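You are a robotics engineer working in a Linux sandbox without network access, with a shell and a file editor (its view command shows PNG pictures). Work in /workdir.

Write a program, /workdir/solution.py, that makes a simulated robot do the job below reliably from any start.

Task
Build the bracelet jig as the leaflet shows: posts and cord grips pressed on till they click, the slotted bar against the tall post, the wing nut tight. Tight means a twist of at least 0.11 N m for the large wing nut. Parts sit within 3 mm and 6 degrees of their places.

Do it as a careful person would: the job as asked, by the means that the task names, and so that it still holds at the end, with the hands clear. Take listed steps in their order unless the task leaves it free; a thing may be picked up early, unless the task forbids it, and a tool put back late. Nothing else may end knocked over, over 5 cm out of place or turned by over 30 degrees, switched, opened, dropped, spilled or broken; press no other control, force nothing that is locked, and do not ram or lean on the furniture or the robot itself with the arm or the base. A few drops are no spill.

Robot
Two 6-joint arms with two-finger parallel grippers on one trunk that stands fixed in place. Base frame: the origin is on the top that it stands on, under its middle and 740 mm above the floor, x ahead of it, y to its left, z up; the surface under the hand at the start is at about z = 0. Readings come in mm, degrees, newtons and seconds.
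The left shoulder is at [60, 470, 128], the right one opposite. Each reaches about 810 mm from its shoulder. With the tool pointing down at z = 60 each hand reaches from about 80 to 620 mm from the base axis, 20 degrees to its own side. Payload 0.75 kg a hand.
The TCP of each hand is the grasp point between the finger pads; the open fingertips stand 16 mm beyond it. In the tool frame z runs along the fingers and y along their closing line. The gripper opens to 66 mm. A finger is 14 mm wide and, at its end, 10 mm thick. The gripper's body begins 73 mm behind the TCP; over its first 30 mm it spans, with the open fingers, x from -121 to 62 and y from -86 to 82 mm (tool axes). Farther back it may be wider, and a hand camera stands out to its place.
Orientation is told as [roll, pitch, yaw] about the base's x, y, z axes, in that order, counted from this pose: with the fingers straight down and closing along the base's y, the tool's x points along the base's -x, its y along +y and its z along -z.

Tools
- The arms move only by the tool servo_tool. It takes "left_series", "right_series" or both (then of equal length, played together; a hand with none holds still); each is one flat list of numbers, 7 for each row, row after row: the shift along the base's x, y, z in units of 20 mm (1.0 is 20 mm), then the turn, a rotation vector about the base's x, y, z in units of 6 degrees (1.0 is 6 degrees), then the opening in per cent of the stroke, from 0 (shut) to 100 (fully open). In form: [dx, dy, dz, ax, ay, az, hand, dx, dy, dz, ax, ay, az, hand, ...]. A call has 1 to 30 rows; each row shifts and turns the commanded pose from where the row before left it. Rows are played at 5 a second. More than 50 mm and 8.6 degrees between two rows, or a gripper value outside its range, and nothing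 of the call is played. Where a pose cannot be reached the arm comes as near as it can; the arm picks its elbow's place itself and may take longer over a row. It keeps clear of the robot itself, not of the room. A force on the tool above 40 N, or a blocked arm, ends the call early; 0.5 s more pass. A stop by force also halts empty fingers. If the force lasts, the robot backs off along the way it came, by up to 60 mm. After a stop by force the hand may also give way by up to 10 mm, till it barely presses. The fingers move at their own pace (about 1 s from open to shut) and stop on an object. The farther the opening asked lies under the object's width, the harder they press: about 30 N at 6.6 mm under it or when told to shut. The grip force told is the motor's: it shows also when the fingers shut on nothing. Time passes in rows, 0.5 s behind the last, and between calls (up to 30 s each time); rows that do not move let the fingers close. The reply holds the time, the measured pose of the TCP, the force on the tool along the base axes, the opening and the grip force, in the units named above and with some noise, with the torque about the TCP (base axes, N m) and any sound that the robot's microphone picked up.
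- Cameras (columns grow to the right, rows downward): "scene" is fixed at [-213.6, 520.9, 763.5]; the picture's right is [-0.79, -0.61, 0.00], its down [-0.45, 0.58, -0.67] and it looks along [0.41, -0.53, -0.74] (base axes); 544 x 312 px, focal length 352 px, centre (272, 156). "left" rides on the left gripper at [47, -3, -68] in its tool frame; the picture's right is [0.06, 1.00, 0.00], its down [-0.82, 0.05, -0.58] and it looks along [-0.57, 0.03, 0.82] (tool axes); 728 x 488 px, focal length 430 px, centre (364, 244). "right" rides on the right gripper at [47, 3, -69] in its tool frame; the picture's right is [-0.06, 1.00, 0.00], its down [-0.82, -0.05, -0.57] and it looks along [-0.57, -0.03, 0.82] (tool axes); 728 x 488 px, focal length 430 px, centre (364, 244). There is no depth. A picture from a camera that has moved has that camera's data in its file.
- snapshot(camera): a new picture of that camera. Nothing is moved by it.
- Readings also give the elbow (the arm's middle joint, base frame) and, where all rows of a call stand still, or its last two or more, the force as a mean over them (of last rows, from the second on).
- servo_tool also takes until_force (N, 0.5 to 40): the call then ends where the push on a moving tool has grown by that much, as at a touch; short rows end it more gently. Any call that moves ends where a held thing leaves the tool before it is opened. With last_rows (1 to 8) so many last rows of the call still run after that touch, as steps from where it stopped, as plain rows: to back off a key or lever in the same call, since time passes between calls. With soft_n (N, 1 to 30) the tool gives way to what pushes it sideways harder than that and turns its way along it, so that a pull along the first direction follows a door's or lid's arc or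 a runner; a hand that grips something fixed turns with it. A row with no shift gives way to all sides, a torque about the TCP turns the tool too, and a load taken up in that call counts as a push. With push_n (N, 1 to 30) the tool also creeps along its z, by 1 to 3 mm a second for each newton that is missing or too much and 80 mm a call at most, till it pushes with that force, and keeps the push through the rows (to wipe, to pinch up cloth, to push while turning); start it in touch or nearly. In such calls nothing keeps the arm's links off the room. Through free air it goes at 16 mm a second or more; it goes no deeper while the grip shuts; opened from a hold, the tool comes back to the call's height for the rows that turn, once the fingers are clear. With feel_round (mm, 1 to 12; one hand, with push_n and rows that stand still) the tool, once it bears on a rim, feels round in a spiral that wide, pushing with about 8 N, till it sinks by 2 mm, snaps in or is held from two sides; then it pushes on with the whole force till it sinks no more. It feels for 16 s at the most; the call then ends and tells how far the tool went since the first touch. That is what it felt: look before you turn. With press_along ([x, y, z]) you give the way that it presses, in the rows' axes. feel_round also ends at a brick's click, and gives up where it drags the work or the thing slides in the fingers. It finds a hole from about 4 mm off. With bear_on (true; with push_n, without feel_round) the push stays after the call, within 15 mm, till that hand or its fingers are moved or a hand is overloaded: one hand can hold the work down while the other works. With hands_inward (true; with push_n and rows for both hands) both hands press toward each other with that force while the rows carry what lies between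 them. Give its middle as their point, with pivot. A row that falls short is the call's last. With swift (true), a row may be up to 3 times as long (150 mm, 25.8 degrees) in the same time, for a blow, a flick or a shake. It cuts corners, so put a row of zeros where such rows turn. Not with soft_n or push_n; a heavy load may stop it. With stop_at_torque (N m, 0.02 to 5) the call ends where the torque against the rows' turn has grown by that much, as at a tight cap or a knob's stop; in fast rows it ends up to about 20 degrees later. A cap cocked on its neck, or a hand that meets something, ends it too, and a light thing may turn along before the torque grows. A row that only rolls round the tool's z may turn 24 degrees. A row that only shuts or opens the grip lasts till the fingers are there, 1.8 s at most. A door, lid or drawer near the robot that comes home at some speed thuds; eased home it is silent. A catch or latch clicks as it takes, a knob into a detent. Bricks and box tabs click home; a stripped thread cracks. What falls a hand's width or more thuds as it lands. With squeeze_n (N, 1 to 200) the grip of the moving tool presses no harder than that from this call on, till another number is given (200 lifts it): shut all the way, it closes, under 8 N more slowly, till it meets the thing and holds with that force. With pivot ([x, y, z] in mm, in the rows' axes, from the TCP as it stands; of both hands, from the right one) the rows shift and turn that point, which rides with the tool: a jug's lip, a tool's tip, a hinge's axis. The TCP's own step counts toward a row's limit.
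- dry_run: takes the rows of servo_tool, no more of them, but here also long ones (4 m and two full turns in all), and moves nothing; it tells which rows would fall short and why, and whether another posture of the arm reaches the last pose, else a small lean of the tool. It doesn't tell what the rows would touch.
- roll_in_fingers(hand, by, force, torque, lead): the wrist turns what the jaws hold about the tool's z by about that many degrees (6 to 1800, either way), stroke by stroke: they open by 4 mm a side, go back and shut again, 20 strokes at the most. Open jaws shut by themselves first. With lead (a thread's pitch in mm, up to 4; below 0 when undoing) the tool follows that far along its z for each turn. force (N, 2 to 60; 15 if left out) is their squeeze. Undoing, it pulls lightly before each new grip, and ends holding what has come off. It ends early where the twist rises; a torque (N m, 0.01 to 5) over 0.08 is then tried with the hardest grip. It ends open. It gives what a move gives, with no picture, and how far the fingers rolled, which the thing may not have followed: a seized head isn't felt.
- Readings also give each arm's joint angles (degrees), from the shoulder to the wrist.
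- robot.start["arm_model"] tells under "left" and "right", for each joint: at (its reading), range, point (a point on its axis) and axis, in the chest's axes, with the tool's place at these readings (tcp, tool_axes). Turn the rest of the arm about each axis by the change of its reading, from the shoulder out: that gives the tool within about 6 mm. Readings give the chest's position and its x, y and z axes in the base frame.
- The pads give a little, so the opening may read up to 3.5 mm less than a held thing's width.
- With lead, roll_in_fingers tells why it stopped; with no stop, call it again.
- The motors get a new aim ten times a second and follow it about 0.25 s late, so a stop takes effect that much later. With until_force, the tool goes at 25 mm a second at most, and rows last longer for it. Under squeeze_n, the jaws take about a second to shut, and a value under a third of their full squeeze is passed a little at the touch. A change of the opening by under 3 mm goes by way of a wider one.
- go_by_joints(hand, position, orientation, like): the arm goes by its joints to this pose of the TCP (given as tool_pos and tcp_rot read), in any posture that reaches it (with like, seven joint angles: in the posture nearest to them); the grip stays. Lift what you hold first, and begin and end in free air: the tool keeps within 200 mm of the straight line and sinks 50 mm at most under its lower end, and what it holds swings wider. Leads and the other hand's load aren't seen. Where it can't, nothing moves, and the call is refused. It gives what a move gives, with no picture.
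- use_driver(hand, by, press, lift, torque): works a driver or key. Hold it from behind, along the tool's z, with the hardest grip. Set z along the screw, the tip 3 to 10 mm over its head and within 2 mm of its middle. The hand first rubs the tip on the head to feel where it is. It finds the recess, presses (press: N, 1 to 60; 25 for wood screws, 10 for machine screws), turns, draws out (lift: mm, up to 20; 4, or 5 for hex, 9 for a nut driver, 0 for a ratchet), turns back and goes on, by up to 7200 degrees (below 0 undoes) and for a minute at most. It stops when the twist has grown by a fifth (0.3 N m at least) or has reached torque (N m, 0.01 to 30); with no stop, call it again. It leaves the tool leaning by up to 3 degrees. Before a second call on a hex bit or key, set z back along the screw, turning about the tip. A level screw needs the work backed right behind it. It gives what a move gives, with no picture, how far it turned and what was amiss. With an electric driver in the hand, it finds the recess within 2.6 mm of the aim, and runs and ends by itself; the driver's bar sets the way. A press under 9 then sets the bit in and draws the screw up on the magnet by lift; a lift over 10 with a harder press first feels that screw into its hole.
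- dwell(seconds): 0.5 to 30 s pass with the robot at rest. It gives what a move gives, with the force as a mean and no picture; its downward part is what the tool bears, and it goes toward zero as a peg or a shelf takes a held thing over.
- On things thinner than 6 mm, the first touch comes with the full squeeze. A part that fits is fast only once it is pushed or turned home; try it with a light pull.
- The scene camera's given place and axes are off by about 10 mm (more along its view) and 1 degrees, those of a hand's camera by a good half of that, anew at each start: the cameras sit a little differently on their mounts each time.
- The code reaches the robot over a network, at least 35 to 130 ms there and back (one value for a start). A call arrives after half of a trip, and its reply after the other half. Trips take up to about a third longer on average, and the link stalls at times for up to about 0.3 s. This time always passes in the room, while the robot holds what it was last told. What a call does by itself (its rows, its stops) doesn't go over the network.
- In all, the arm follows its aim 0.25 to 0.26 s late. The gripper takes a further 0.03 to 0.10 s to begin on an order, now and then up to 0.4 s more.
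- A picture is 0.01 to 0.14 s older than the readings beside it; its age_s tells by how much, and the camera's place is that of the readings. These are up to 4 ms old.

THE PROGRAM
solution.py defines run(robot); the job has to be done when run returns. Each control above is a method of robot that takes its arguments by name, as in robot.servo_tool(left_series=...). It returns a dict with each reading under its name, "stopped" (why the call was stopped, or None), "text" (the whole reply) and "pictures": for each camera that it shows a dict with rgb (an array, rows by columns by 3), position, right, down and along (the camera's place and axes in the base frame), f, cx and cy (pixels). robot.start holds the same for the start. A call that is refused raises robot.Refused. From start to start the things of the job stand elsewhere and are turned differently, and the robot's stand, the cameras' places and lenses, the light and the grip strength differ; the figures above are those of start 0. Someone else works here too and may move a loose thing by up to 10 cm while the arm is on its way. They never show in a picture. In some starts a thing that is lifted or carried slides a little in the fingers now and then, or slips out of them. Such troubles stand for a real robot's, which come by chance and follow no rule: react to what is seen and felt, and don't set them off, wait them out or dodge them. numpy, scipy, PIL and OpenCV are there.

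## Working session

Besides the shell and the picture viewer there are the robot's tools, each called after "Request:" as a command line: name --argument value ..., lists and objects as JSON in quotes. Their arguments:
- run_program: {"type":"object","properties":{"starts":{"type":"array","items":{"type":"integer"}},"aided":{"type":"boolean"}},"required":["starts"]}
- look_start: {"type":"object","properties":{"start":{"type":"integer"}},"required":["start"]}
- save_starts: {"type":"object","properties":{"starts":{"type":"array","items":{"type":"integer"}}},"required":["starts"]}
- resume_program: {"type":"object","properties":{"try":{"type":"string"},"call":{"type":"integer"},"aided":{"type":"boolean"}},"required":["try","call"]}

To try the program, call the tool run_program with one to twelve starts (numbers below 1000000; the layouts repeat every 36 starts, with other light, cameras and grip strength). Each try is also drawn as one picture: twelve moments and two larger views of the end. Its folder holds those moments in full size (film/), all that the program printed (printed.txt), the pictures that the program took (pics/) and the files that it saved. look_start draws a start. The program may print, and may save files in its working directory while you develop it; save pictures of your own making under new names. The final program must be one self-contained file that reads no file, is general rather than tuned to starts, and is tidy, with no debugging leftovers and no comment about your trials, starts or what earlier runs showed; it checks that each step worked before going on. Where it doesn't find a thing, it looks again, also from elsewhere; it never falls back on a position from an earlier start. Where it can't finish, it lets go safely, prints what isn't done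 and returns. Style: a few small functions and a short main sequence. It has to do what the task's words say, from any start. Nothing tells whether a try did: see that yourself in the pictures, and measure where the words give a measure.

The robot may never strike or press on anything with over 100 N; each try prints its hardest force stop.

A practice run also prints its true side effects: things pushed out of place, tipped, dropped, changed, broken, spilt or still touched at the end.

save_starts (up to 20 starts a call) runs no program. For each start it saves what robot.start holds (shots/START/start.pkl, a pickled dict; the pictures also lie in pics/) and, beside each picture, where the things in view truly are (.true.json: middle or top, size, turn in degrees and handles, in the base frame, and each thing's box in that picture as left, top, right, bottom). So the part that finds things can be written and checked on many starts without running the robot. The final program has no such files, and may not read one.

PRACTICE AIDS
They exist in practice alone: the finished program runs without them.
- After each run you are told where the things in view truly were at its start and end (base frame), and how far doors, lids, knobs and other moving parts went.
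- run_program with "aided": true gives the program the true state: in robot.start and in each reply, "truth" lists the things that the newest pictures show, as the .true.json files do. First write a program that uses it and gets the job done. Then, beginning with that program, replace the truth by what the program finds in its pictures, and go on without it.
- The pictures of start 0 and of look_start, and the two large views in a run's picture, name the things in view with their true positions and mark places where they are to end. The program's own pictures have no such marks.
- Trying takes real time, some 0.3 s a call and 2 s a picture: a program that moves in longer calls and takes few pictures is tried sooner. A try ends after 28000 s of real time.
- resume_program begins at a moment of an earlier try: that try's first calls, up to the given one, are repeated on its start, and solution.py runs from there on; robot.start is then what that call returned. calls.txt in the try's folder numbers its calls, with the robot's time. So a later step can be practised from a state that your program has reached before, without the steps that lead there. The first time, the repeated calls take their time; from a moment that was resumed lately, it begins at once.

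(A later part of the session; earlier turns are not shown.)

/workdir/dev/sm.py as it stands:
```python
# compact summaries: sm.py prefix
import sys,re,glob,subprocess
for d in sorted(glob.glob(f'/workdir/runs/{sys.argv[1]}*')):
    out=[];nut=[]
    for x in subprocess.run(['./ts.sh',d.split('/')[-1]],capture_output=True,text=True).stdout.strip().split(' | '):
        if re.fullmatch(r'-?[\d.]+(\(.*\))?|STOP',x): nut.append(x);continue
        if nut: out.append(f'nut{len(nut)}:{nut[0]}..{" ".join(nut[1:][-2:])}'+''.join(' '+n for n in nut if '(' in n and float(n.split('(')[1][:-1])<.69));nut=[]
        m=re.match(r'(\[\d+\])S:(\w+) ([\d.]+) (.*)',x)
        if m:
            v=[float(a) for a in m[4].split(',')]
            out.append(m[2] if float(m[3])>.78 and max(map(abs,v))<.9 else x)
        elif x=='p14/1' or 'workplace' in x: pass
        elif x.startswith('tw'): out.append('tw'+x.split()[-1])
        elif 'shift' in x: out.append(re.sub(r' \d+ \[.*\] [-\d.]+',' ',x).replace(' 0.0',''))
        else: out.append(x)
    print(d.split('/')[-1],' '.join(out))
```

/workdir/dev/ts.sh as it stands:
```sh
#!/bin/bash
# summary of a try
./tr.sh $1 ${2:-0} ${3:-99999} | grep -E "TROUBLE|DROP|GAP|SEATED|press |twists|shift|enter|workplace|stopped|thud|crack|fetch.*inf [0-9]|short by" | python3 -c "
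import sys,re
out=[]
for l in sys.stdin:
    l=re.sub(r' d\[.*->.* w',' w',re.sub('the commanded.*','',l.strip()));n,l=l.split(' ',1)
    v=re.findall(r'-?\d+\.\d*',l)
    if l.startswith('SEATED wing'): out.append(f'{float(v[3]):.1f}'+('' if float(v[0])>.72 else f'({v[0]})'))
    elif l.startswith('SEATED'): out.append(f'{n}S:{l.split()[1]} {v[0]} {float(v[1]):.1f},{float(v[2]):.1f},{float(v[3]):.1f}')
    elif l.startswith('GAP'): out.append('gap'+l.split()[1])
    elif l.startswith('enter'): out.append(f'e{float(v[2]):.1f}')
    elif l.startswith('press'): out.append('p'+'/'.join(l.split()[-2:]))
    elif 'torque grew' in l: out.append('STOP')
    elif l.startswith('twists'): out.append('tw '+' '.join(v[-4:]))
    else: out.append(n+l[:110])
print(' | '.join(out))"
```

Request:
run_program --starts '[1024,1056,1032,1004,1011,1019,342]' --aided true

```text
start 1024: the program ran to its end; ended at 944 s after 299 calls; force stops 0; side effects: none; picture: runs/084_start1024/film.png
truly, at the start (base frame, mm): ruled jig base middle [47.0, -192.0, 27.0], turned 102.0 degrees; slotted jig bar middle [283.0, 153.0, 12.0], turned 68.0 degrees; nylon washer middle [206.0, -171.0, 18.0], turned -62.0 degrees; tall jig post middle [90.0, 1.0, 29.0], turned -117.0 degrees; short jig post middle [128.0, 199.0, 23.0], turned 54.0 degrees; cord grip middle [108.0, 264.0, 12.0], turned -36.0 degrees; cord grip middle [171.0, -302.0, 12.0], turned 80.0 degrees; sealed paste pot middle [550.0, 550.0, 42.0], turned -90.0 degrees; masking tape roll middle [570.0, 450.0, 12.0], turned -90.0 degrees; hardware rest middle [219.0, -195.0, 8.0], turned -62.0 degrees
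truly, at the end (base frame, mm): ruled jig base middle [180.0, 30.0, 27.0], turned -30.0 degrees; slotted jig bar middle [188.0, 26.0, 42.0], turned -30.0 degrees; nylon washer middle [206.0, -171.0, 18.0], turned -62.0 degrees; tall jig post middle [98.0, 78.0, 59.0], turned -29.0 degrees; short jig post middle [128.0, 199.0, 23.0], turned 54.0 degrees; cord grip middle [108.0, 264.0, 12.0], turned -36.0 degrees; cord grip middle [171.0, -302.0, 12.0], turned 80.0 degrees; sealed paste pot middle [550.0, 550.0, 42.0], turned -90.0 degrees; hardware rest middle [219.0, -195.0, 8.0], turned -62.0 degrees; masking tape roll middle [570.0, 450.0, 12.0], turned -90.0 degrees
the base is not where it was
the base is not where it was
the base is not where it was
the bar is not on its seat
Not done: bar, washer, wing nut, short post, red grip, green grip

start 1056: the program ran to its end; ended at 1305 s after 519 calls; force stops 0; side effects: none; picture: runs/084_start1056/film.png
truly, at the start (base frame, mm): ruled jig base middle [90.0, 50.0, 27.0], turned -90.0 degrees; slotted jig bar middle [227.0, 126.0, 12.0], turned 76.0 degrees; nylon washer middle [225.0, -98.0, 18.0], turned -78.0 degrees; tall jig post middle [145.0, -72.0, 29.0], turned -18.0 degrees; large wing nut middle [372.0, -111.0, 8.0], turned 106.0 degrees; short jig post middle [34.0, 107.0, 23.0], turned 154.0 degrees; cord grip middle [116.0, 333.0, 12.0], turned -163.0 degrees; cord grip middle [144.0, -240.0, 12.0], turned 122.0 degrees; jig leaflet middle [445.0, 146.0, 133.0], turned -100.0 degrees; hardware rest middle [230.0, -124.0, 8.0], turned -78.0 degrees; masking tape roll middle [570.0, 450.0, 12.0], turned -90.0 degrees; sealed paste pot middle [550.0, 550.0, 42.0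], turned -90.0 degrees
truly, at the end (base frame, mm): ruled jig base middle [105.0, 174.0, 27.0], turned -73.0 degrees; slotted jig bar middle [108.0, 166.0, 41.0], turned -72.0 degrees; nylon washer middle [118.0, 135.0, 42.0], turned 24.0 degrees; tall jig post middle [77.0, 265.0, 59.0], turned -72.0 degrees; large wing nut middle [118.0, 134.0, 52.0], turned -95.0 degrees; short jig post middle [134.0, 84.0, 65.0], turned -72.0 degrees; cord grip middle [77.0, 265.0, 90.0], turned 108.0 degrees; cord grip middle [134.0, 84.0, 90.0], turned -73.0 degrees; sealed paste pot middle [550.0, 550.0, 42.0], turned -90.0 degrees; jig leaflet middle [445.0, 146.0, 133.0], turned -100.0 degrees; hardware rest middle [230.0, -124.0, 8.0], turned -78.0 degrees
the right arm has no free way
The jig is built.

start 1032: the program ran to its end; ended at 1059 s after 444 calls; force stops 0; side effects: none; picture: runs/084_start1032/film.png
truly, at the start (base frame, mm): ruled jig base middle [129.0, -51.0, 27.0], turned -93.0 degrees; slotted jig bar middle [265.0, 124.0, 12.0], turned 77.0 degrees; nylon washer middle [227.0, -64.0, 18.0], turned -56.0 degrees; tall jig post middle [115.0, -205.0, 29.0], turned -128.0 degrees; large wing nut middle [260.0, -227.0, 8.0], turned 175.0 degrees; short jig post middle [189.0, 136.0, 23.0], turned -36.0 degrees; cord grip middle [136.0, 279.0, 12.0], turned -11.0 degrees; cord grip middle [295.0, -313.0, 12.0], turned 77.0 degrees; jig leaflet middle [502.0, -92.0, 133.0], turned -91.0 degrees; hardware rest middle [242.0, -87.0, 8.0], turned -56.0 degrees
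truly, at the end (base frame, mm): ruled jig base middle [129.0, -53.0, 27.0], turned -93.0 degrees; slotted jig bar middle [129.0, -62.0, 41.0], turned -93.0 degrees; nylon washer middle [127.0, -94.0, 42.0], turned 89.0 degrees; tall jig post middle [133.0, 42.0, 59.0], turned 87.0 degrees; large wing nut middle [127.0, -95.0, 52.0], turned -120.0 degrees; short jig post middle [125.0, -147.0, 65.0], turned -93.0 degrees; cord grip middle [133.0, 42.0, 90.0], turned -93.0 degrees; cord grip middle [125.0, -147.0, 90.0], turned -93.0 degrees; sealed paste pot middle [550.0, 500.0, 42.0], turned -90.0 degrees; masking tape roll middle [570.0, 400.0, 12.0], turned -90.0 degrees; hardware rest middle [242.0, -87.0, 8.0], turned -56.0 degrees
The jig is built.

start 1004: the program ran to its end; ended at 1074 s after 459 calls; force stops 0; side effects: none; picture: runs/084_start1004/film.png
truly, at the start (base frame, mm): ruled jig base middle [90.0, 50.0, 27.0], turned -90.0 degrees; slotted jig bar middle [225.0, 45.0, 12.0], turned 15.0 degrees; nylon washer middle [258.0, -117.0, 18.0], turned -68.0 degrees; tall jig post middle [52.0, -178.0, 29.0], turned -151.0 degrees; large wing nut middle [160.0, -228.0, 8.0], turned 85.0 degrees; short jig post middle [38.0, 217.0, 23.0], turned 90.0 degrees; cord grip middle [154.0, 314.0, 12.0], turned 63.0 degrees; cord grip middle [190.0, -357.0, 12.0], turned 16.0 degrees; hardware rest middle [268.0, -142.0, 8.0], turned -68.0 degrees; jig leaflet middle [470.0, 149.0, 133.0], turned -82.0 degrees
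truly, at the end (base frame, mm): ruled jig base middle [172.0, -84.0, 27.0], turned 10.0 degrees; slotted jig bar middle [181.0, -82.0, 41.0], turned 9.0 degrees; nylon washer middle [213.0, -77.0, 42.0], turned -173.0 degrees; tall jig post middle [78.0, -100.0, 59.0], turned -170.0 degrees; large wing nut middle [213.0, -77.0, 52.0], turned -46.0 degrees; short jig post middle [265.0, -69.0, 65.0], turned 9.0 degrees; cord grip middle [78.0, -100.0, 90.0], turned -170.0 degrees; cord grip middle [265.0, -69.0, 90.0], turned 9.0 degrees; sealed paste pot middle [550.0, 550.0, 42.0], turned -90.0 degrees; hardware rest middle [268.0, -145.0, 8.0], turned -68.0 degrees; jig leaflet middle [470.0, 149.0, 133.0], turned -82.0 degrees
The jig is built.

start 1011: the program ran to its end; ended at 1402 s after 508 calls; force stops 0; side effects: none; picture: runs/084_start1011/film.png
truly, at the start (base frame, mm): ruled jig base middle [90.0, -50.0, 27.0], turned -90.0 degrees; slotted jig bar middle [155.0, 41.0, 12.0], turned 86.0 degrees; nylon washer middle [229.0, -113.0, 18.0], turned -95.0 degrees; tall jig post middle [130.0, -306.0, 29.0], turned -72.0 degrees; large wing nut middle [270.0, -249.0, 8.0], turned 118.0 degrees; short jig post middle [24.0, 185.0, 23.0], turned 24.0 degrees; cord grip middle [122.0, 225.0, 12.0], turned 108.0 degrees; cord grip middle [33.0, -275.0, 12.0], turned -165.0 degrees; jig leaflet middle [436.0, -173.0, 133.0], turned -95.0 degrees; hardware rest middle [226.0, -140.0, 8.0], turned -95.0 degrees; masking tape roll middle [570.0, 350.0, 12.0], turned -90.0 degrees
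truly, at the end (base frame, mm): ruled jig base middle [262.0, 61.0, 27.0], turned -105.0 degrees; slotted jig bar middle [260.0, 52.0, 41.0], turned -106.0 degrees; tall jig post middle [287.0, 152.0, 59.0], turned -105.0 degrees; large wing nut middle [251.0, 20.0, 52.0], turned 94.0 degrees; short jig post middle [24.0, 185.0, 23.0], turned 24.0 degrees; cord grip middle [122.0, 225.0, 12.0], turned 108.0 degrees; cord grip middle [33.0, -275.0, 12.0], turned -165.0 degrees; sealed paste pot middle [550.0, 450.0, 42.0], turned -90.0 degrees; jig leaflet middle [436.0, -173.0, 133.0], turned -95.0 degrees; masking tape roll middle [570.0, 350.0, 12.0], turned -90.0 degrees; hardware rest middle [226.0, -140.0, 8.0], turned -95.0 degrees
the base is not where it was
not found: wing nut
Not done: wing nut, short post, red grip, green grip

start 1019: the program ran to its end; ended at 1771 s after 672 calls; force stops 0; side effects: none; picture: runs/084_start1019/film.png
truly, at the start (base frame, mm): ruled jig base middle [125.0, -110.0, 27.0], turned -93.0 degrees; slotted jig bar middle [216.0, -32.0, 12.0], turned 79.0 degrees; nylon washer middle [300.0, -183.0, 18.0], turned -109.0 degrees; tall jig post middle [197.0, -206.0, 29.0], turned -18.0 degrees; large wing nut middle [247.0, -322.0, 8.0], turned -159.0 degrees; short jig post middle [223.0, 139.0, 23.0], turned 142.0 degrees; cord grip middle [225.0, 256.0, 12.0], turned 27.0 degrees; cord grip middle [223.0, -427.0, 12.0], turned -151.0 degrees; sealed paste pot middle [550.0, 450.0, 42.0], turned -90.0 degrees; masking tape roll middle [570.0, 350.0, 12.0], turned -90.0 degrees; hardware rest middle [291.0, -209.0, 8.0], turned -109.0 degrees; jig leaflet middle [497.0, -91.0, 133.0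], turned -98.0 degrees
truly, at the end (base frame, mm): ruled jig base middle [280.0, 70.0, 27.0], turned -102.0 degrees; slotted jig bar middle [278.0, 61.0, 41.0], turned -102.0 degrees; nylon washer middle [271.0, 29.0, 42.0], turned -63.0 degrees; tall jig post middle [300.0, 163.0, 59.0], turned -102.0 degrees; large wing nut middle [271.0, 29.0, 52.0], turned -105.0 degrees; short jig post middle [260.0, -23.0, 65.0], turned 78.0 degrees; cord grip middle [300.0, 163.0, 90.0], turned -102.0 degrees; cord grip middle [260.0, -23.0, 90.0], turned -102.0 degrees; hardware rest middle [291.0, -209.0, 8.0], turned -109.0 degrees; sealed paste pot middle [550.0, 450.0, 42.0], turned -90.0 degrees; masking tape roll middle [570.0, 350.0, 12.0], turned -90.0 degrees
the right arm was stopped: stopped in row 10 (right hand): the held th
the left arm was stopped: stopped in row 6 (left hand): the held thing
the bar cannot be taken as planned
The jig is built.

start 342: the program ran to its end; ended at 1192 s after 504 calls; force stops 0; side effects: none; picture: runs/084_start342/film.png
truly, at the start (base frame, mm): ruled jig base middle [90.0, 50.0, 27.0], turned -90.0 degrees; slotted jig bar middle [204.0, 149.0, 12.0], turned -80.0 degrees; nylon washer middle [180.0, -23.0, 18.0], turned -87.0 degrees; tall jig post middle [59.0, -94.0, 29.0], turned -93.0 degrees; large wing nut middle [334.0, -185.0, 8.0], turned -137.0 degrees; short jig post middle [9.0, 177.0, 23.0], turned 143.0 degrees; cord grip middle [158.0, 341.0, 12.0], turned 14.0 degrees; cord grip middle [95.0, -264.0, 12.0], turned -78.0 degrees; jig leaflet middle [424.0, 119.0, 133.0], turned -89.0 degrees; hardware rest middle [182.0, -49.0, 8.0], turned -87.0 degrees; masking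 tape roll middle [570.0, 450.0, 12.0], turned -90.0 degrees; sealed paste pot middle [550.0, 550.0, 42.0], turned -90.0 degrees
truly, at the end (base frame, mm): ruled jig base middle [266.0, -56.0, 27.0], turned -92.0 degrees; slotted jig bar middle [265.0, -65.0, 41.0], turned -91.0 degrees; nylon washer middle [265.0, -98.0, 42.0], turned 14.0 degrees; tall jig post middle [268.0, 39.0, 59.0], turned 89.0 degrees; large wing nut middle [265.0, -98.0, 52.0], turned 50.0 degrees; short jig post middle [263.0, -151.0, 65.0], turned 88.0 degrees; cord grip middle [268.0, 39.0, 90.0], turned -92.0 degrees; cord grip middle [263.0, -151.0, 90.0], turned 88.0 degrees; sealed paste pot middle [550.0, 550.0, 42.0], turned -90.0 degrees; masking tape roll middle [570.0, 450.0, 12.0], turned -90.0 degrees; jig leaflet middle [424.0, 119.0, 133.0], turned -89.0 degrees
The jig is built.
```

```bash
cd /workdir/dev; python3 sm.py 084; ls ../runs | tail -12; wc -l src/*.py
```

```text
084_start1004 [28]shift base  e7.9 tall gap0 bar e8.5 washer e6.9 nut7:5.4..2.6 2.3 gap0 bar nut8:1.9..STOP -0.4 tw0.17 nut1:-0.2.. tw0.31 e4.6 short e5.6 red e3.3 green
084_start1011 [28]shift base  [48]shift tall post  e12.2 e7.3 tall gap0 bar e5.3 washer e4.1 nut7:5.4..2.6 2.2 gap0 bar nut8:2.8..0.4 STOP [365]TROUBLE the base is not where it was [503]TROUBLE not found: wing nut
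084_start1019 e5.5 tall #67r n30 w0.0 stopped in row 10 (right hand): the held thing left the tool;  [67]TROUBLE the right arm was stopped: stopped in row 10 (right hand): the held thing left the tool;  [102]S:bar 0.95 -3.2,-0.1,-10.2 [128]shift base  [147]shift bar  176.2 [168]shift bar  #199l n6 w0.0 stopped in row 6 (left hand): the held thing left the tool;  [199]TROUBLE the left arm was stopped: stopped in row 6 (left hand): the held thing left the tool;  [235]S:bar 0.96 -2.5,0.3,-9.9 [266]TROUBLE the bar cannot be taken as planned gap0 bar e4.5 washer e3.9 nut7:4.9..2.7 2.2 gap0 bar nut9:1.7..-0.5 -0.0 tw0.28 e4.7 short e5.8 red e4.2 green
084_start1024 [56]shift base  e6.7 tall gap0 [154]TROUBLE the base is not where it was bar gap0 [200]TROUBLE the base is not where it was [239]S:bar 0.94 -1.4,0.1,0.0 gap0 [246]TROUBLE the base is not where it was bar gap0 [292]S:bar 0.58 -0.4,-0.9,3.0 [292]TROUBLE the bar is not on its seat
084_start1032 e5.5 tall gap0 bar e8.8 washer e6.1 nut6:5.5..2.9 2.3 gap0 bar nut9:1.6..STOP 0.0 tw0.27 e11.9 e11.7 e4.5 short e5.1 red e5.4 green
084_start1056 [28]shift base  e7.4 [83]S:tall 0.85 0.1,1.2,0.4 gap0 bar e6.4 washer [135]shift wing nut  [135]TROUBLE the right arm has no free way [167]shift wing nut  e5.8 nut10:5.9..2.9 2.4 gap0 bar nut7:2.2..STOP -0.8 tw0.29 e7.2 short e6.5 [481]S:red 0.85 -0.1,-0.5,-1.1 e5.6 green
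084_start342 [28]shift base  e5.8 [78]S:tall 0.81 -0.3,-1.5,1.4 gap0 bar e8.2 washer e4.7 nut6:4.9..2.9 2.1 gap0 [239]S:bar 0.95 0.2,-0.5,-1.0 nut9:1.4..STOP -0.1 tw0.28 [359]shift short post  e6.0 short e3.5 red e4.4 green
078_start340
078_start342
078_start343
078_start345
078_start347
084_start1004
084_start1011
084_start1019
084_start1024
084_start1032
084_start1056
084_start342
  169 src/a_shapes.py
   82 src/b_parts.py
  163 src/c_view.py
   79 src/d_search.py
   72 src/e_reach.py
  143 src/f_arm.py
  242 src/g_world.py
  238 src/h_plan.py
  218 src/i_steps.py
  342 src/j_fit.py
 1748 total
```

```bash
cd /workdir/dev; cat src/g_world.py src/i_steps.py
```

```text
# Where things are

ARM_DOUBT = spread(*[2.8] * 6, 0.6, 0.6, 0.6, 0.6, 0.6, 0.6)
CAMERA_WOBBLE = spread(0.3, 0.3, 0.3, 0.15, 0.15, 0.15)
MODEL_DOUBT = spread(0.3, 0.3, 0.3, 0.4, 0.4, 0.4)
LEANING = 10, 15
ROLLING = {"wing nut": spread(0, 0, 0, 0, 0, 15)}
THICKNESS = {"bar": 11.3, "short post": 47}
Sighting = collections.namedtuple("Sighting", "score shown view m sure")


def level_doubt(m, shift, turn, lift=0.0, tilt=0.0):
    """Covariance, in a pose's own axes, of shifts and turns along the table and of lifts and tilts out of it."""
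    axes = np.kron(np.eye(2), m[:3, :3].T)
    return axes @ spread(shift, shift, lift, tilt, tilt, turn) @ axes.T


def levelled(name, m):
    """The nearest pose in which a part rests on the table."""
    rests = [flat(*(m @ inv(lie))[:2, 3], 0, yaw_of(m @ inv(lie))) @ lie for lie in LIES.get(name, [np.eye(4)])]
    return min(rests, key=lambda rest: np.abs(gap(rest, m)).max())


class Stay:
    """A part for as long as it lies still, with the sightings of it."""

    def __init__(self, m, doubt):
        self.first, self.m, self.stiff, self.sightings = m, m, inv(doubt), []


class World:
    """Where the parts are and how far the arms' readings are off, fitted together to all sightings."""

    def __init__(self, arms):
        self.arms, self.shapes, self.seats = arms, dict(SHAPES), {"base": np.eye(4)}
        self.stays, self.now, self.done, self.clicked, self.tried = [], {}, [], set(), collections.Counter()
        self.handled, self.lost = set(), set()
        self.put("robot", np.eye(4))

    def place(self, name):
        return self.now[name].m

    def put(self, name, m, shift=60, leaning=False):
        """Takes a part to have come to rest at about this pose: flat on the table if it is nearly so."""
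        level = levelled(name, m)
        m, slack = (m, LEANING) if leaning or np.abs(gap(level, m)).max() > 4 else (level, (0.2, 0.2))
        self.stays = [stay for stay in self.stays if len(stay.sightings) > 1 or stay in self.now.values()]
        self.now[name] = Stay(m, level_doubt(m, shift, shift / 2, *slack) + ROLLING.get(name, 0))
        self.stays.append(self.now[name])
        self.adjust()

    def join(self, name, seat):
        """Takes a part to sit on the base, with which it is sighted from now on; with no seat, to have come off."""
        self.seats[name] = seat
        if seat is None:
            del self.seats[name]
        parts = [(SHAPES[name], seat) for name, seat in self.seats.items()]
        solids = [(kind, apply(seat, points)) for shape, seat in parts for kind, points in shape.solids]
        self.shapes["base"] = Shape(*solids, hulls=[q @ inv(seat) for shape, seat in parts for q in shape.hulls])

    def rates(self, arm, joints, m, stay=None):
        """How a pose, as the camera sees it, changes with the unknowns."""
        frames = chain(arm.side, joints + arm.offsets)
        moves = np.c_[np.array([carried(f)[:, 3:] @ a for f, a in zip(frames, AXES)]).T, carried(frames[-1] @ arm.skew)]
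        rates = np.zeros((6, 24 + 6 * len(self.stays)))
        rates[:, 12 * self.arms.index(arm):][:, :12] = -carried(inv(m)) @ moves
        if stay:
            rates[:, 24 + 6 * self.stays.index(stay):][:, :6] = np.eye(6)
        return rates

    def adjust(self):
        """One robust least-squares step, in which sightings from near an arm's present posture count most."""
        normal = block_diag(*[inv(ARM_DOUBT)] * 2, *[stay.stiff for stay in self.stays])
        pull = -normal @ np.concatenate([*[np.r_[arm.offsets, gap(np.eye(4), arm.skew)] for arm in self.arms],
                                         *[gap(stay.first, stay.m) for stay in self.stays]])
        for stay in self.stays:
            for arm, joints, m, weight, fresh in stay.sightings:
                miss, rates = gap(inv(arm.camera(joints)) @ stay.m, m), self.rates(arm, joints, stay.m, stay)
                weight = weight / (1 + min(np.sum(np.square(joints - arm.joints)[:5]) / 200, 6))
                weight = weight / (1 + (not fresh) * miss @ weight @ miss / 15)
                normal, pull = normal + rates.T @ weight @ rates, pull + rates.T @ weight @ miss
        self.cover = inv(normal)
        step = (self.cover @ pull).reshape(-1, 6)
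        for arm, offsets, skew in zip(self.arms, step[0:4:2], step[1:4:2]):
            arm.offsets, arm.skew = arm.offsets + offsets, nudge(arm.skew, skew)
        for stay, x in zip(self.stays, step[4:]):
            stay.m = nudge(stay.m, x)

    def doubt(self, view, m, stay=None):
        rates, wobble = self.rates(view.arm, view.joints, m, stay), carried(inv(m) @ view.camera())
        return rates @ self.cover @ rates.T + 4 * wobble @ CAMERA_WOBBLE @ wobble.T

    def learn(self, name, seen):
        wobble = carried(inv(seen.m))
        weight = inv(inv(seen.sure + 1e-5 * np.eye(6)) + wobble @ CAMERA_WOBBLE @ wobble.T + MODEL_DOUBT)
        sightings = self.now[name].sightings
        sightings.append([seen.view.arm, seen.view.joints, seen.m, weight, True])
        self.adjust()
        sightings[-1][-1] = False
        self.adjust()

    def others(self, view, *names):
        """Whatever else may show in a view, as (shape, pose in the camera's frame)."""
        eye = inv(view.camera())
        bodies = [(self.shapes[other], eye @ self.place(other)) for other in self.now if other not in names]
        bodies = [(shape, m) for shape, m in bodies if view.inside(view.project(apply(m, shape.point[::5]))).any()]
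        if view.held and view.held not in names:
            bodies.append((self.shapes[view.held], view.arm.hand_eye @ view.arm.grip))
        return bodies + [(view.fingers, view.arm.hand_eye)]

    def maps(self, name, view):
        """A view, where it shows a part's colour, and where other things are in the way."""
        others = self.others(view, name, "rest" if name == "washer" else None)
        return view, view.colour_of(self.shapes[name]), view.mask(others, 8 if name == "wing nut" else 2)

    def sight(self, name, view, start, prior, doubt, reaches=(14, 7, 4)):
        """Fits a part to a view, from a pose near the one it has."""
        shape, eye, others = self.shapes[name], inv(view.camera()), self.others(view, name)
        m, support, sure = fit(view, shape, eye @ start, eye @ prior, doubt, others, reaches)
        colour, shown = agreement(view, shape, m, others)
        return Sighting(support * min(1, colour / 0.6), shown, view, m, sure)

    def track(self, name, view, m=None):
        """Sights a part about where it is taken to be, or about the given pose. None if it is out of view."""
        shape, stay = self.shapes[name], self.now.get(name)
        m = stay.m if m is None else m
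        if np.abs(visible_edges(view, shape, inv(view.camera()) @ m, self.others(view, name))[2]).sum() < 130:
            return None
        slack = (3, 4) if name in self.handled and not stay else (0.3, 0.3)
        doubt = self.doubt(view, m, stay) + level_doubt(m, 2, 2, *slack) + ROLLING.get(name, 0)
        seen = self.sight(name, view, m, m, doubt)
        if seen.score < 0.85:
            rng, shift = np.random.default_rng(0), min(np.sqrt(np.trace(doubt[:3, :3])), 20)
            places = rng.normal(size=(600, 3)) * [shift, shift, 5] + [*m[:2, 3], 0]
            starts = [search([self.maps(name, view)], shape, pose([*-m[:2, 3], 0]) @ m, places, 1)[0][1]]
            if name == "wing nut" and stay:
                scatter = rng.multivariate_normal(np.zeros(6), level_doubt(m, 3, 10) + ROLLING[name], 30)
                starts += [nudge(m, x) for x in scatter]
            tries = [self.sight(name, view, start, m, doubt) for start in starts]
            tries += [seen, self.sight(name, view, m, m, doubt, WIDE)]
            misses = [gap(inv(view.camera()) @ m, s.m) for s in tries]
            seen = tries[np.argmax([s.score - 0.002 * x @ inv(doubt) @ x for s, x in zip(tries, misses)])]
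        return seen

    def sight_seated(self, name, base, starts, doubt):
        """How well a part shows on the base, in the picture of a sighting of that, and where in the base's frame."""
        view, shape, tries = base.view, SHAPES[name], []
        others = [(SHAPES[other], base.m @ seat) for other, seat in self.seats.items() if other != name]
        others += self.others(view, "base", name)
        for start in starts:
            m, support, _ = fit(view, shape, base.m @ start, base.m @ start, doubt, others, WIDE[1:])
            tries.append((support * min(1, agreement(view, shape, m, others)[0] / 0.6), inv(base.m) @ m))
        return max(tries, key=lambda t: t[0])

    def candidates(self, name, views, lie):
        """The few likeliest (sighting, pose) of a part that rests in a given way, each from one view."""
        shape, hits, fitted = self.shapes[name], [], []
        points = apply(lie, shape.point)
        for maps in [self.maps(name, view) for view in views]:
            height = points[:, 2].mean()
            if name == "wing nut":
                hits += [(score, maps[0], m @ lie) for score, m in lone_specks(*maps, height)]
            elif len(places := seed_places(*maps, height, np.ptp(points, axis=0).max())):
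                hits += [(score, maps[0], m) for score, m in search([maps], shape, lie, places, 2)]
        yaws = range(0, 360 if name == "bar" or tilt_of(lie) > 1 else 180, 30 if name == "wing nut" else 180)
        for score, view, m in sorted(hits, key=lambda hit: -hit[0])[:6]:
            doubt = self.doubt(view, m) + level_doubt(m, 6, 15, *(LEANING if name in self.handled else (0.3, 0.5)))
            starts = [m, m @ flat(0, 0, 0, 180)] if name == "base" else [spun(m @ inv(lie), yaw) @ lie for yaw in yaws]
            seen = max((self.sight(name, view, m, m, doubt) for m in starts), key=lambda seen: seen.score)
            trace("  try", name, views.index(view), score, m[:2, 3], np.array(seen[:2]))  #dev
            if seen.score > 0.65 and seen.shown > 0.4:
                m = view.camera() @ seen.m
                fitted.append((seen, m if name in self.handled else levelled(name, m)))
        return sorted(fitted, key=lambda f: -f[0].score * (0.7 + 0.3 * f[0].shown))[:3]

    def rating(self, name, views, seen, m):
        """How well the three best views bear out a pose; missing views count as undecided."""
        others = [self.track(name, view, m) for view in views if view is not seen.view
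                  and agreement(view, self.shapes[name], inv(view.camera()) @ m, self.others(view, name))[1] > 0.6]
        scores = [seen.score * (0.8 + 0.2 * seen.shown)] + [other.score for other in others if other]
        trace("  rating", name, m[:3, 3], tilt_of(m), np.array(scores))  #dev
        return np.mean((sorted(scores)[::-1] + [0.72] * 2)[:3])

    def turn_over(self, name, views):
        """Some parts look much the same upside down: takes one to lie the other way up if the views fit that better."""
        turned = self.place(name) @ pose((0, 0, THICKNESS[name]), (180, 0, 0))
        pairs = [(self.track(name, view), self.track(name, view, turned)) for view in views]
        gain = sum(sorted(b.score - a.score for a, b in pairs if a and b and b.score > 0.85)[-2:])
        trace("side", name, gain)  #dev
        if gain > 0.065:
            self.put(name, turned, 15)
        return gain > 0.065

    def find(self, name, views):
        """Searches whole views for a part: as it should lie, and in other ways unless that gives a clear match."""
        self.now.pop(name, None)
        self.lost.discard(name)
        rated = []
        for k, lie in enumerate(LIES[name]):
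            for seen, m in self.candidates(name, views, lie):
                rating = self.rating(name, views, seen, m)
                rated.append((rating - 0.06 * (k > 0), rating, seen, m))
            if k == 0 and any(rating > 0.8 for _, rating, _, _ in rated):
                break
        self.rated = max([r[1] for r in rated], default=0)  #dev
        rated = [r for r in rated if r[1] > 0.735]
        if not rated:
            return
        _, _, seen, m = max(rated, key=lambda r: r[0])
        self.put(name, m, leaning=name in self.handled)
        self.learn(name, seen)
        for view in sorted(views, key=lambda v: v.arm is not seen.view.arm):
            again = view is not seen.view and self.track(name, view)
            if again and again.score > 0.8:
                self.learn(name, again)
        if name in self.handled:
            self.put(name, self.place(name), 6)
            if name == "bar":
                self.turn_over(name, views)

    def find_leaflet(self, views):
        """Finds the leaflet's stand (or else the table's end) ahead of the robot, to keep the hands off it."""
        self.now.pop("leaflet", None)
        grid, rows = box(range(4, 728, 10), range(4, 488, 10), [0])[:, :2].astype(int), []
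        for view in views:
            hidden = view.mask(self.others(view), 6)[grid[:, 1], grid[:, 0]]
            uv = grid[(view.ground(grid, 0)[:, 0] > 290) & (hidden == 0)]
            eye = np.tile(view.camera()[:3, 3], (len(uv), 1))
            rows.append(np.c_[eye, view.ground(uv, 0), np.zeros(len(uv)), view.paper[uv[:, 1], uv[:, 0]]])
        eyes, grounds, paper = np.split(np.vstack(rows), [3, 6], axis=1)

        def misfit(place):
            eye, ground = (apply(inv(flat(*place[:2], 0, place[2])), points) for points in (eyes, grounds))
            before, behind = (p[:, 1] + 96 - 0.506 * p[:, 2] for p in (eye, ground))
            along = eye[:, 0] + (ground - eye)[:, 0] * before / (before - behind)
            return np.sum(((behind > 0) & (np.abs(along) < 210)) != paper[:, 0])

        x, y, yaw = differential_evolution(misfit, [(380, 650), (-300, 300), (-115, -65)], seed=0, polish=False).x
        trace("leaflet", x, y, yaw)  #dev
        self.put("leaflet", flat(x, y, 0, yaw))


# Finding and moving parts

LOOKOUTS = (200, 65, 0, 20), (200, 340, 0, 20), (115, 300, -50, 10), (145, 205, 140, 10), (145, 35, 140, 10)
LOOSE = "bar", "base", "rest", "red grip", "green grip", "tall post", "short post", "washer", "wing nut"


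def look_around(world, arm, shift):
    """Views of one arm's half of the table, from lookouts moved by shift."""
    side, shots = SIDES[arm.side], []
    take_turn(world, arm)
    for x, y, yaw, pitch in np.add(LOOKOUTS, shift):
        travel(world, arm, flat(x, y * side, 240, yaw * side) @ pose(turn=(0, pitch, 0)) @ DOWN)
        shots.append(arm.snapshot())
    first = arm.table_colour is None
    if first:
        arm.table_colour = np.median([bluest(picture) for _, picture in shots], axis=0)
    views = [View(arm, joints, picture) for joints, picture in shots]
    if first:
        arm.find_fingers(views)
    return views


def still_there(world, name, views):
    """Whether the views bear out where a part is taken to be."""
    if name not in world.now or name in world.lost:
        return False
    sightings = [seen for view in views if (seen := world.track(name, view)) and seen.shown > 0.6]
    good = [seen for seen in sightings if seen.score > 0.8]
    if len(good) * 2 <= len(sightings):
        return False
    world.put(name, world.place(name), 15)
    for seen in good:
        world.learn(name, seen)
    return True


def survey(world, missing):
    """Looks over the table, anew from other lookouts if need be, till these parts are found."""
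    views = []
    for shift in (0, 0, 0, 0), (45, -30, 25, -5), (-10, 45, -20, 0):
        views += [view for arm in world.arms for view in look_around(world, arm, shift)]
        unsure = [name for name in missing if not still_there(world, name, views)]
        for name in unsure:
            world.now.pop(name, None)
        for name in unsure:
            if name == "wing nut" and "leaflet" not in world.now:
                world.find_leaflet(views)
            world.find(name, views)
            trace("found", name, name in world.now and np.r_[world.place(name)[:3, 3], yaw_of(world.place(name)), tilt_of(world.place(name))], world.rated)  #dev
        missing = [name for name in missing if name not in world.now and name != "rest"]
        if not missing:
            return
    raise Trouble("not found: " + ", ".join(missing))


def check_hold(world, arm, view):
    """Finds out how the held part sits in the fingers by now."""
    m, about_pinch = arm.hand_eye @ arm.grip, carried(inv(arm.grip) @ pose(PINCH))
    doubt = about_pinch @ spread(2, 0.5, 2, 1, 4, 1.5) @ about_pinch.T
    tries = [fit(view, world.shapes[arm.held], m, m, scale * doubt, world.others(view, arm.held), reaches)
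             for scale, reaches in ((1, WIDE[3:]), (1, WIDE[1:]), (9, (60, *WIDE)))]
    seen, support, _ = tries[np.argmax([support - 0.06 * k for k, (_, support, _) in enumerate(tries)])]
    trace("held", arm.held, np.array([t[1] for t in tries]), gap(m, seen))  #dev
    if arm.width < arm.held_width - 4 or support < 0.45:
        raise Trouble(f"the {arm.held} slipped")
    arm.grip = inv(arm.hand_eye) @ seen


def look(world, arm, name):
    """Takes a picture, checks what the hand holds in it, and sights a part. None if that is out of view."""
    view = View(arm, *arm.snapshot())
    keep(world, arm, name)  #dev
    if arm.held:
        check_hold(world, arm, view)
    seen, least = name and world.track(name, view), 0.5 if name == "wing nut" else 0.6
    for good, leaning in (0.7, False), (least, name != "base"):
        if seen and seen.score < good:
            world.put(name, world.place(name), 30, leaning)
            seen = max(seen, world.track(name, view), key=lambda seen: seen.score)
    trace("look", name, seen and (np.array(seen[:2]), gap(inv(view.camera()) @ world.place(name), seen.m)))  #dev
    shot(world, view, name, seen)  #dev
    if seen:
        if seen.score < least:
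            world.lost.add(name)
            raise Trouble(f"the {name} is not where it was")
        miss = gap(inv(view.camera()) @ world.place(name), seen.m)
        if np.linalg.norm(miss[:3]) > 8 or np.linalg.norm(miss[3:]) > 6:
            world.put(name, world.place(name), 30)
        world.learn(name, seen)
        if name in THICKNESS and world.turn_over(name, [view]):
            raise Trouble(f"the {name} is the other way up")
    return seen


def off_table(tool):
    """The pose, levelled and raised if the fingers would reach under the table, and how low they were."""
    pinch = apply(tool, PINCH)
    if apply(tool, box((-7, 8.8), (-25, 25), [16]))[:, 2].min() < 0:
        tool = pose(pinch, np.degrees(np.cross(tool[:3, 1], unit(tool[:3, 1] * [1, 1, 0])))) @ pose(-pinch) @ tool
    tips = apply(tool, [(-7, 0, 16), (8.8, 0, 16)])
    way = pinch - np.average(tips, 0, np.exp(tips[:, 2].min() - tips[:, 2]))
    return pose(way / way[2] * max(-tips[:, 2].min(), 0)) @ tool, tips[:, 2].min()


def pick(world, name, hold):
    """Takes a part and lifts it a little. Gives the arm that holds it."""
    arm, k = hold_of(world, name, hold)
    grasp = GRASPS[name][k]
    trace("option", name, arm.side, k, grasp.width, tilt_of(grasp.tool), tilt_of(world.place(name) @ grasp.tool))  #dev
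    world.tried[name, arm.side, k] += 1
    world.handled.add(name)
    take_turn(world, arm)
    arm.opening = min(grasp.width + 16, 66)
    travel(world, arm, drawn_back(world.place(name) @ grasp.tool, 65))
    for way, sideways, slack in (25, 2, 5), (0, 1, 1.3):
        if not look(world, arm, name) or np.isinf(grasp_costs(world, arm, name, world.place(name)[None])[0, k]):
            raise Trouble(f"the {name} cannot be taken as planned")
        goal, lowest = off_table(world.place(name) @ grasp.tool)
        arm.settle(lifted(drawn_back(goal, way), 4 * (lowest < 0)), sideways=sideways, height=slack)
    if lowest < 0:
        arm.land()
    arm.set_fingers(0)
    trace("grip", arm.width, gap(goal, arm.tool()))  #dev
    if not -4 < arm.width - grasp.width < 1.5:
        world.lost.add(name)
        raise Trouble(f"the fingers did not close on the {name} as they should")
    arm.held, arm.held_width, arm.origin, arm.clicks = name, arm.width, world.now.pop(name).m, 0
    arm.grip = inv(arm.tool()) @ arm.origin
    arm.grip[1, 3] = inv(grasp.tool)[1, 3]
    pinched = apply(inv(arm.grip), PINCH)
    arm.slide(lifted(arm.tool(), 25))
    look(world, arm, None)
    if np.linalg.norm(apply(arm.grip, pinched) - PINCH) > 7:
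        raise Trouble(f"the {name} slid in the fingers")
    return arm


def let_go(arm, opening=None):
    leave, arm.held = drawn_back if arm.held and tilt_of(arm.tool()) < 140 else lifted, None
    arm.set_fingers(opening or arm.width + 15)
    arm.slide(leave(arm.tool(), 45))


def set_down(arm, place):
    """Lowers the held part till the table bears it, and lets go."""
    over = lifted(off_table(place @ inv(arm.grip))[0], 6)
    arm.slide(over, pace=6)
    arm.settle(over, sideways=1.5)
    arm.land()
    let_go(arm)


def shift(world, name, hold, release, place):
    """Moves a part to another place on the table."""
    trace("shift", name, hold, place[:3, 3], yaw_of(place), tilt_of(place))  #dev
    arm = pick(world, name, hold)
    travel(world, arm, lifted(release @ inv(arm.grip), 25))
    look(world, arm, None)
    set_down(arm, release)
    world.put(name, place, 15)
    look(world, arm, name)
    checkpoint(world)  #dev


def fetch(world, name, seats):
    """Picks a part up for one of its seats; where that takes the other hand or another hold, it is set down first."""
    for _ in range(5):
        here = hold_costs(world, name, world.place(name)[None])
        final = hold_costs(world, name, world.place("base") @ seats, True)
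        trace("fetch", name, (here + final).min())  #dev
        if (here + final).min() > RELAY + 2:
            releases, spots, costs = stopovers(world, name, final.min(0))
            trace("via", (here + costs).min())  #dev
            if (here + costs).min() < (here + final).min():
                spot, hold = cheapest(here + costs)
                shift(world, name, hold, releases[spot], spots[spot])
                continue
        if np.isinf(here + final).all():
            break
        seat, hold = cheapest(here + final)
        return pick(world, name, hold), seats[seat]
    raise Trouble(f"no way to bring the {name} to its seat")


def right_base(world):
    """Sets the base on its feet if it has fallen over."""
    for _ in range(4):
        if tilt_of(world.place("base")) < 20:
            return
        onward = np.array([0 if grasp.fitting else np.inf for grasp in GRASPS["base"] * 2])
        releases, spots, costs = stopovers(world, "base", onward)
        costs += hold_costs(world, "base", world.place("base")[None])
        if np.isinf(costs.min()):
            break
        spot, hold = cheapest(costs)
        shift(world, "base", hold, releases[spot], spots[spot])
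    raise Trouble("no way to set the base on its feet")


def place_base(world, names):
    """Moves the base to where the named parts can be fitted on it, unless it stands about as well already.

    With the bar lying loose on it, it has to stand much worse for that.
    """
    here = world.place("base")[None]
    cost = workplace_costs(world, here, names)[0]
    spots, tight = free_spots(world, "base", np.eye(4), 15)
    bother = 20 if "bar" in world.seats and "wing nut" in names else RELAY
    costs = hold_costs(world, "base", here) + hold_costs(world, "base", spots) + tight[:, None] + bother
    spots, costs = spots[costs.min(1) < cost], costs[costs.min(1) < cost]
    if len(spots):
        costs += workplace_costs(world, spots, names)[:, None]
        trace("workplace", cost, costs.min(), len(spots))  #dev
        if costs.min() < cost:
            spot, hold = cheapest(costs)
            shift(world, "base", hold, spots[spot], spots[spot])
```

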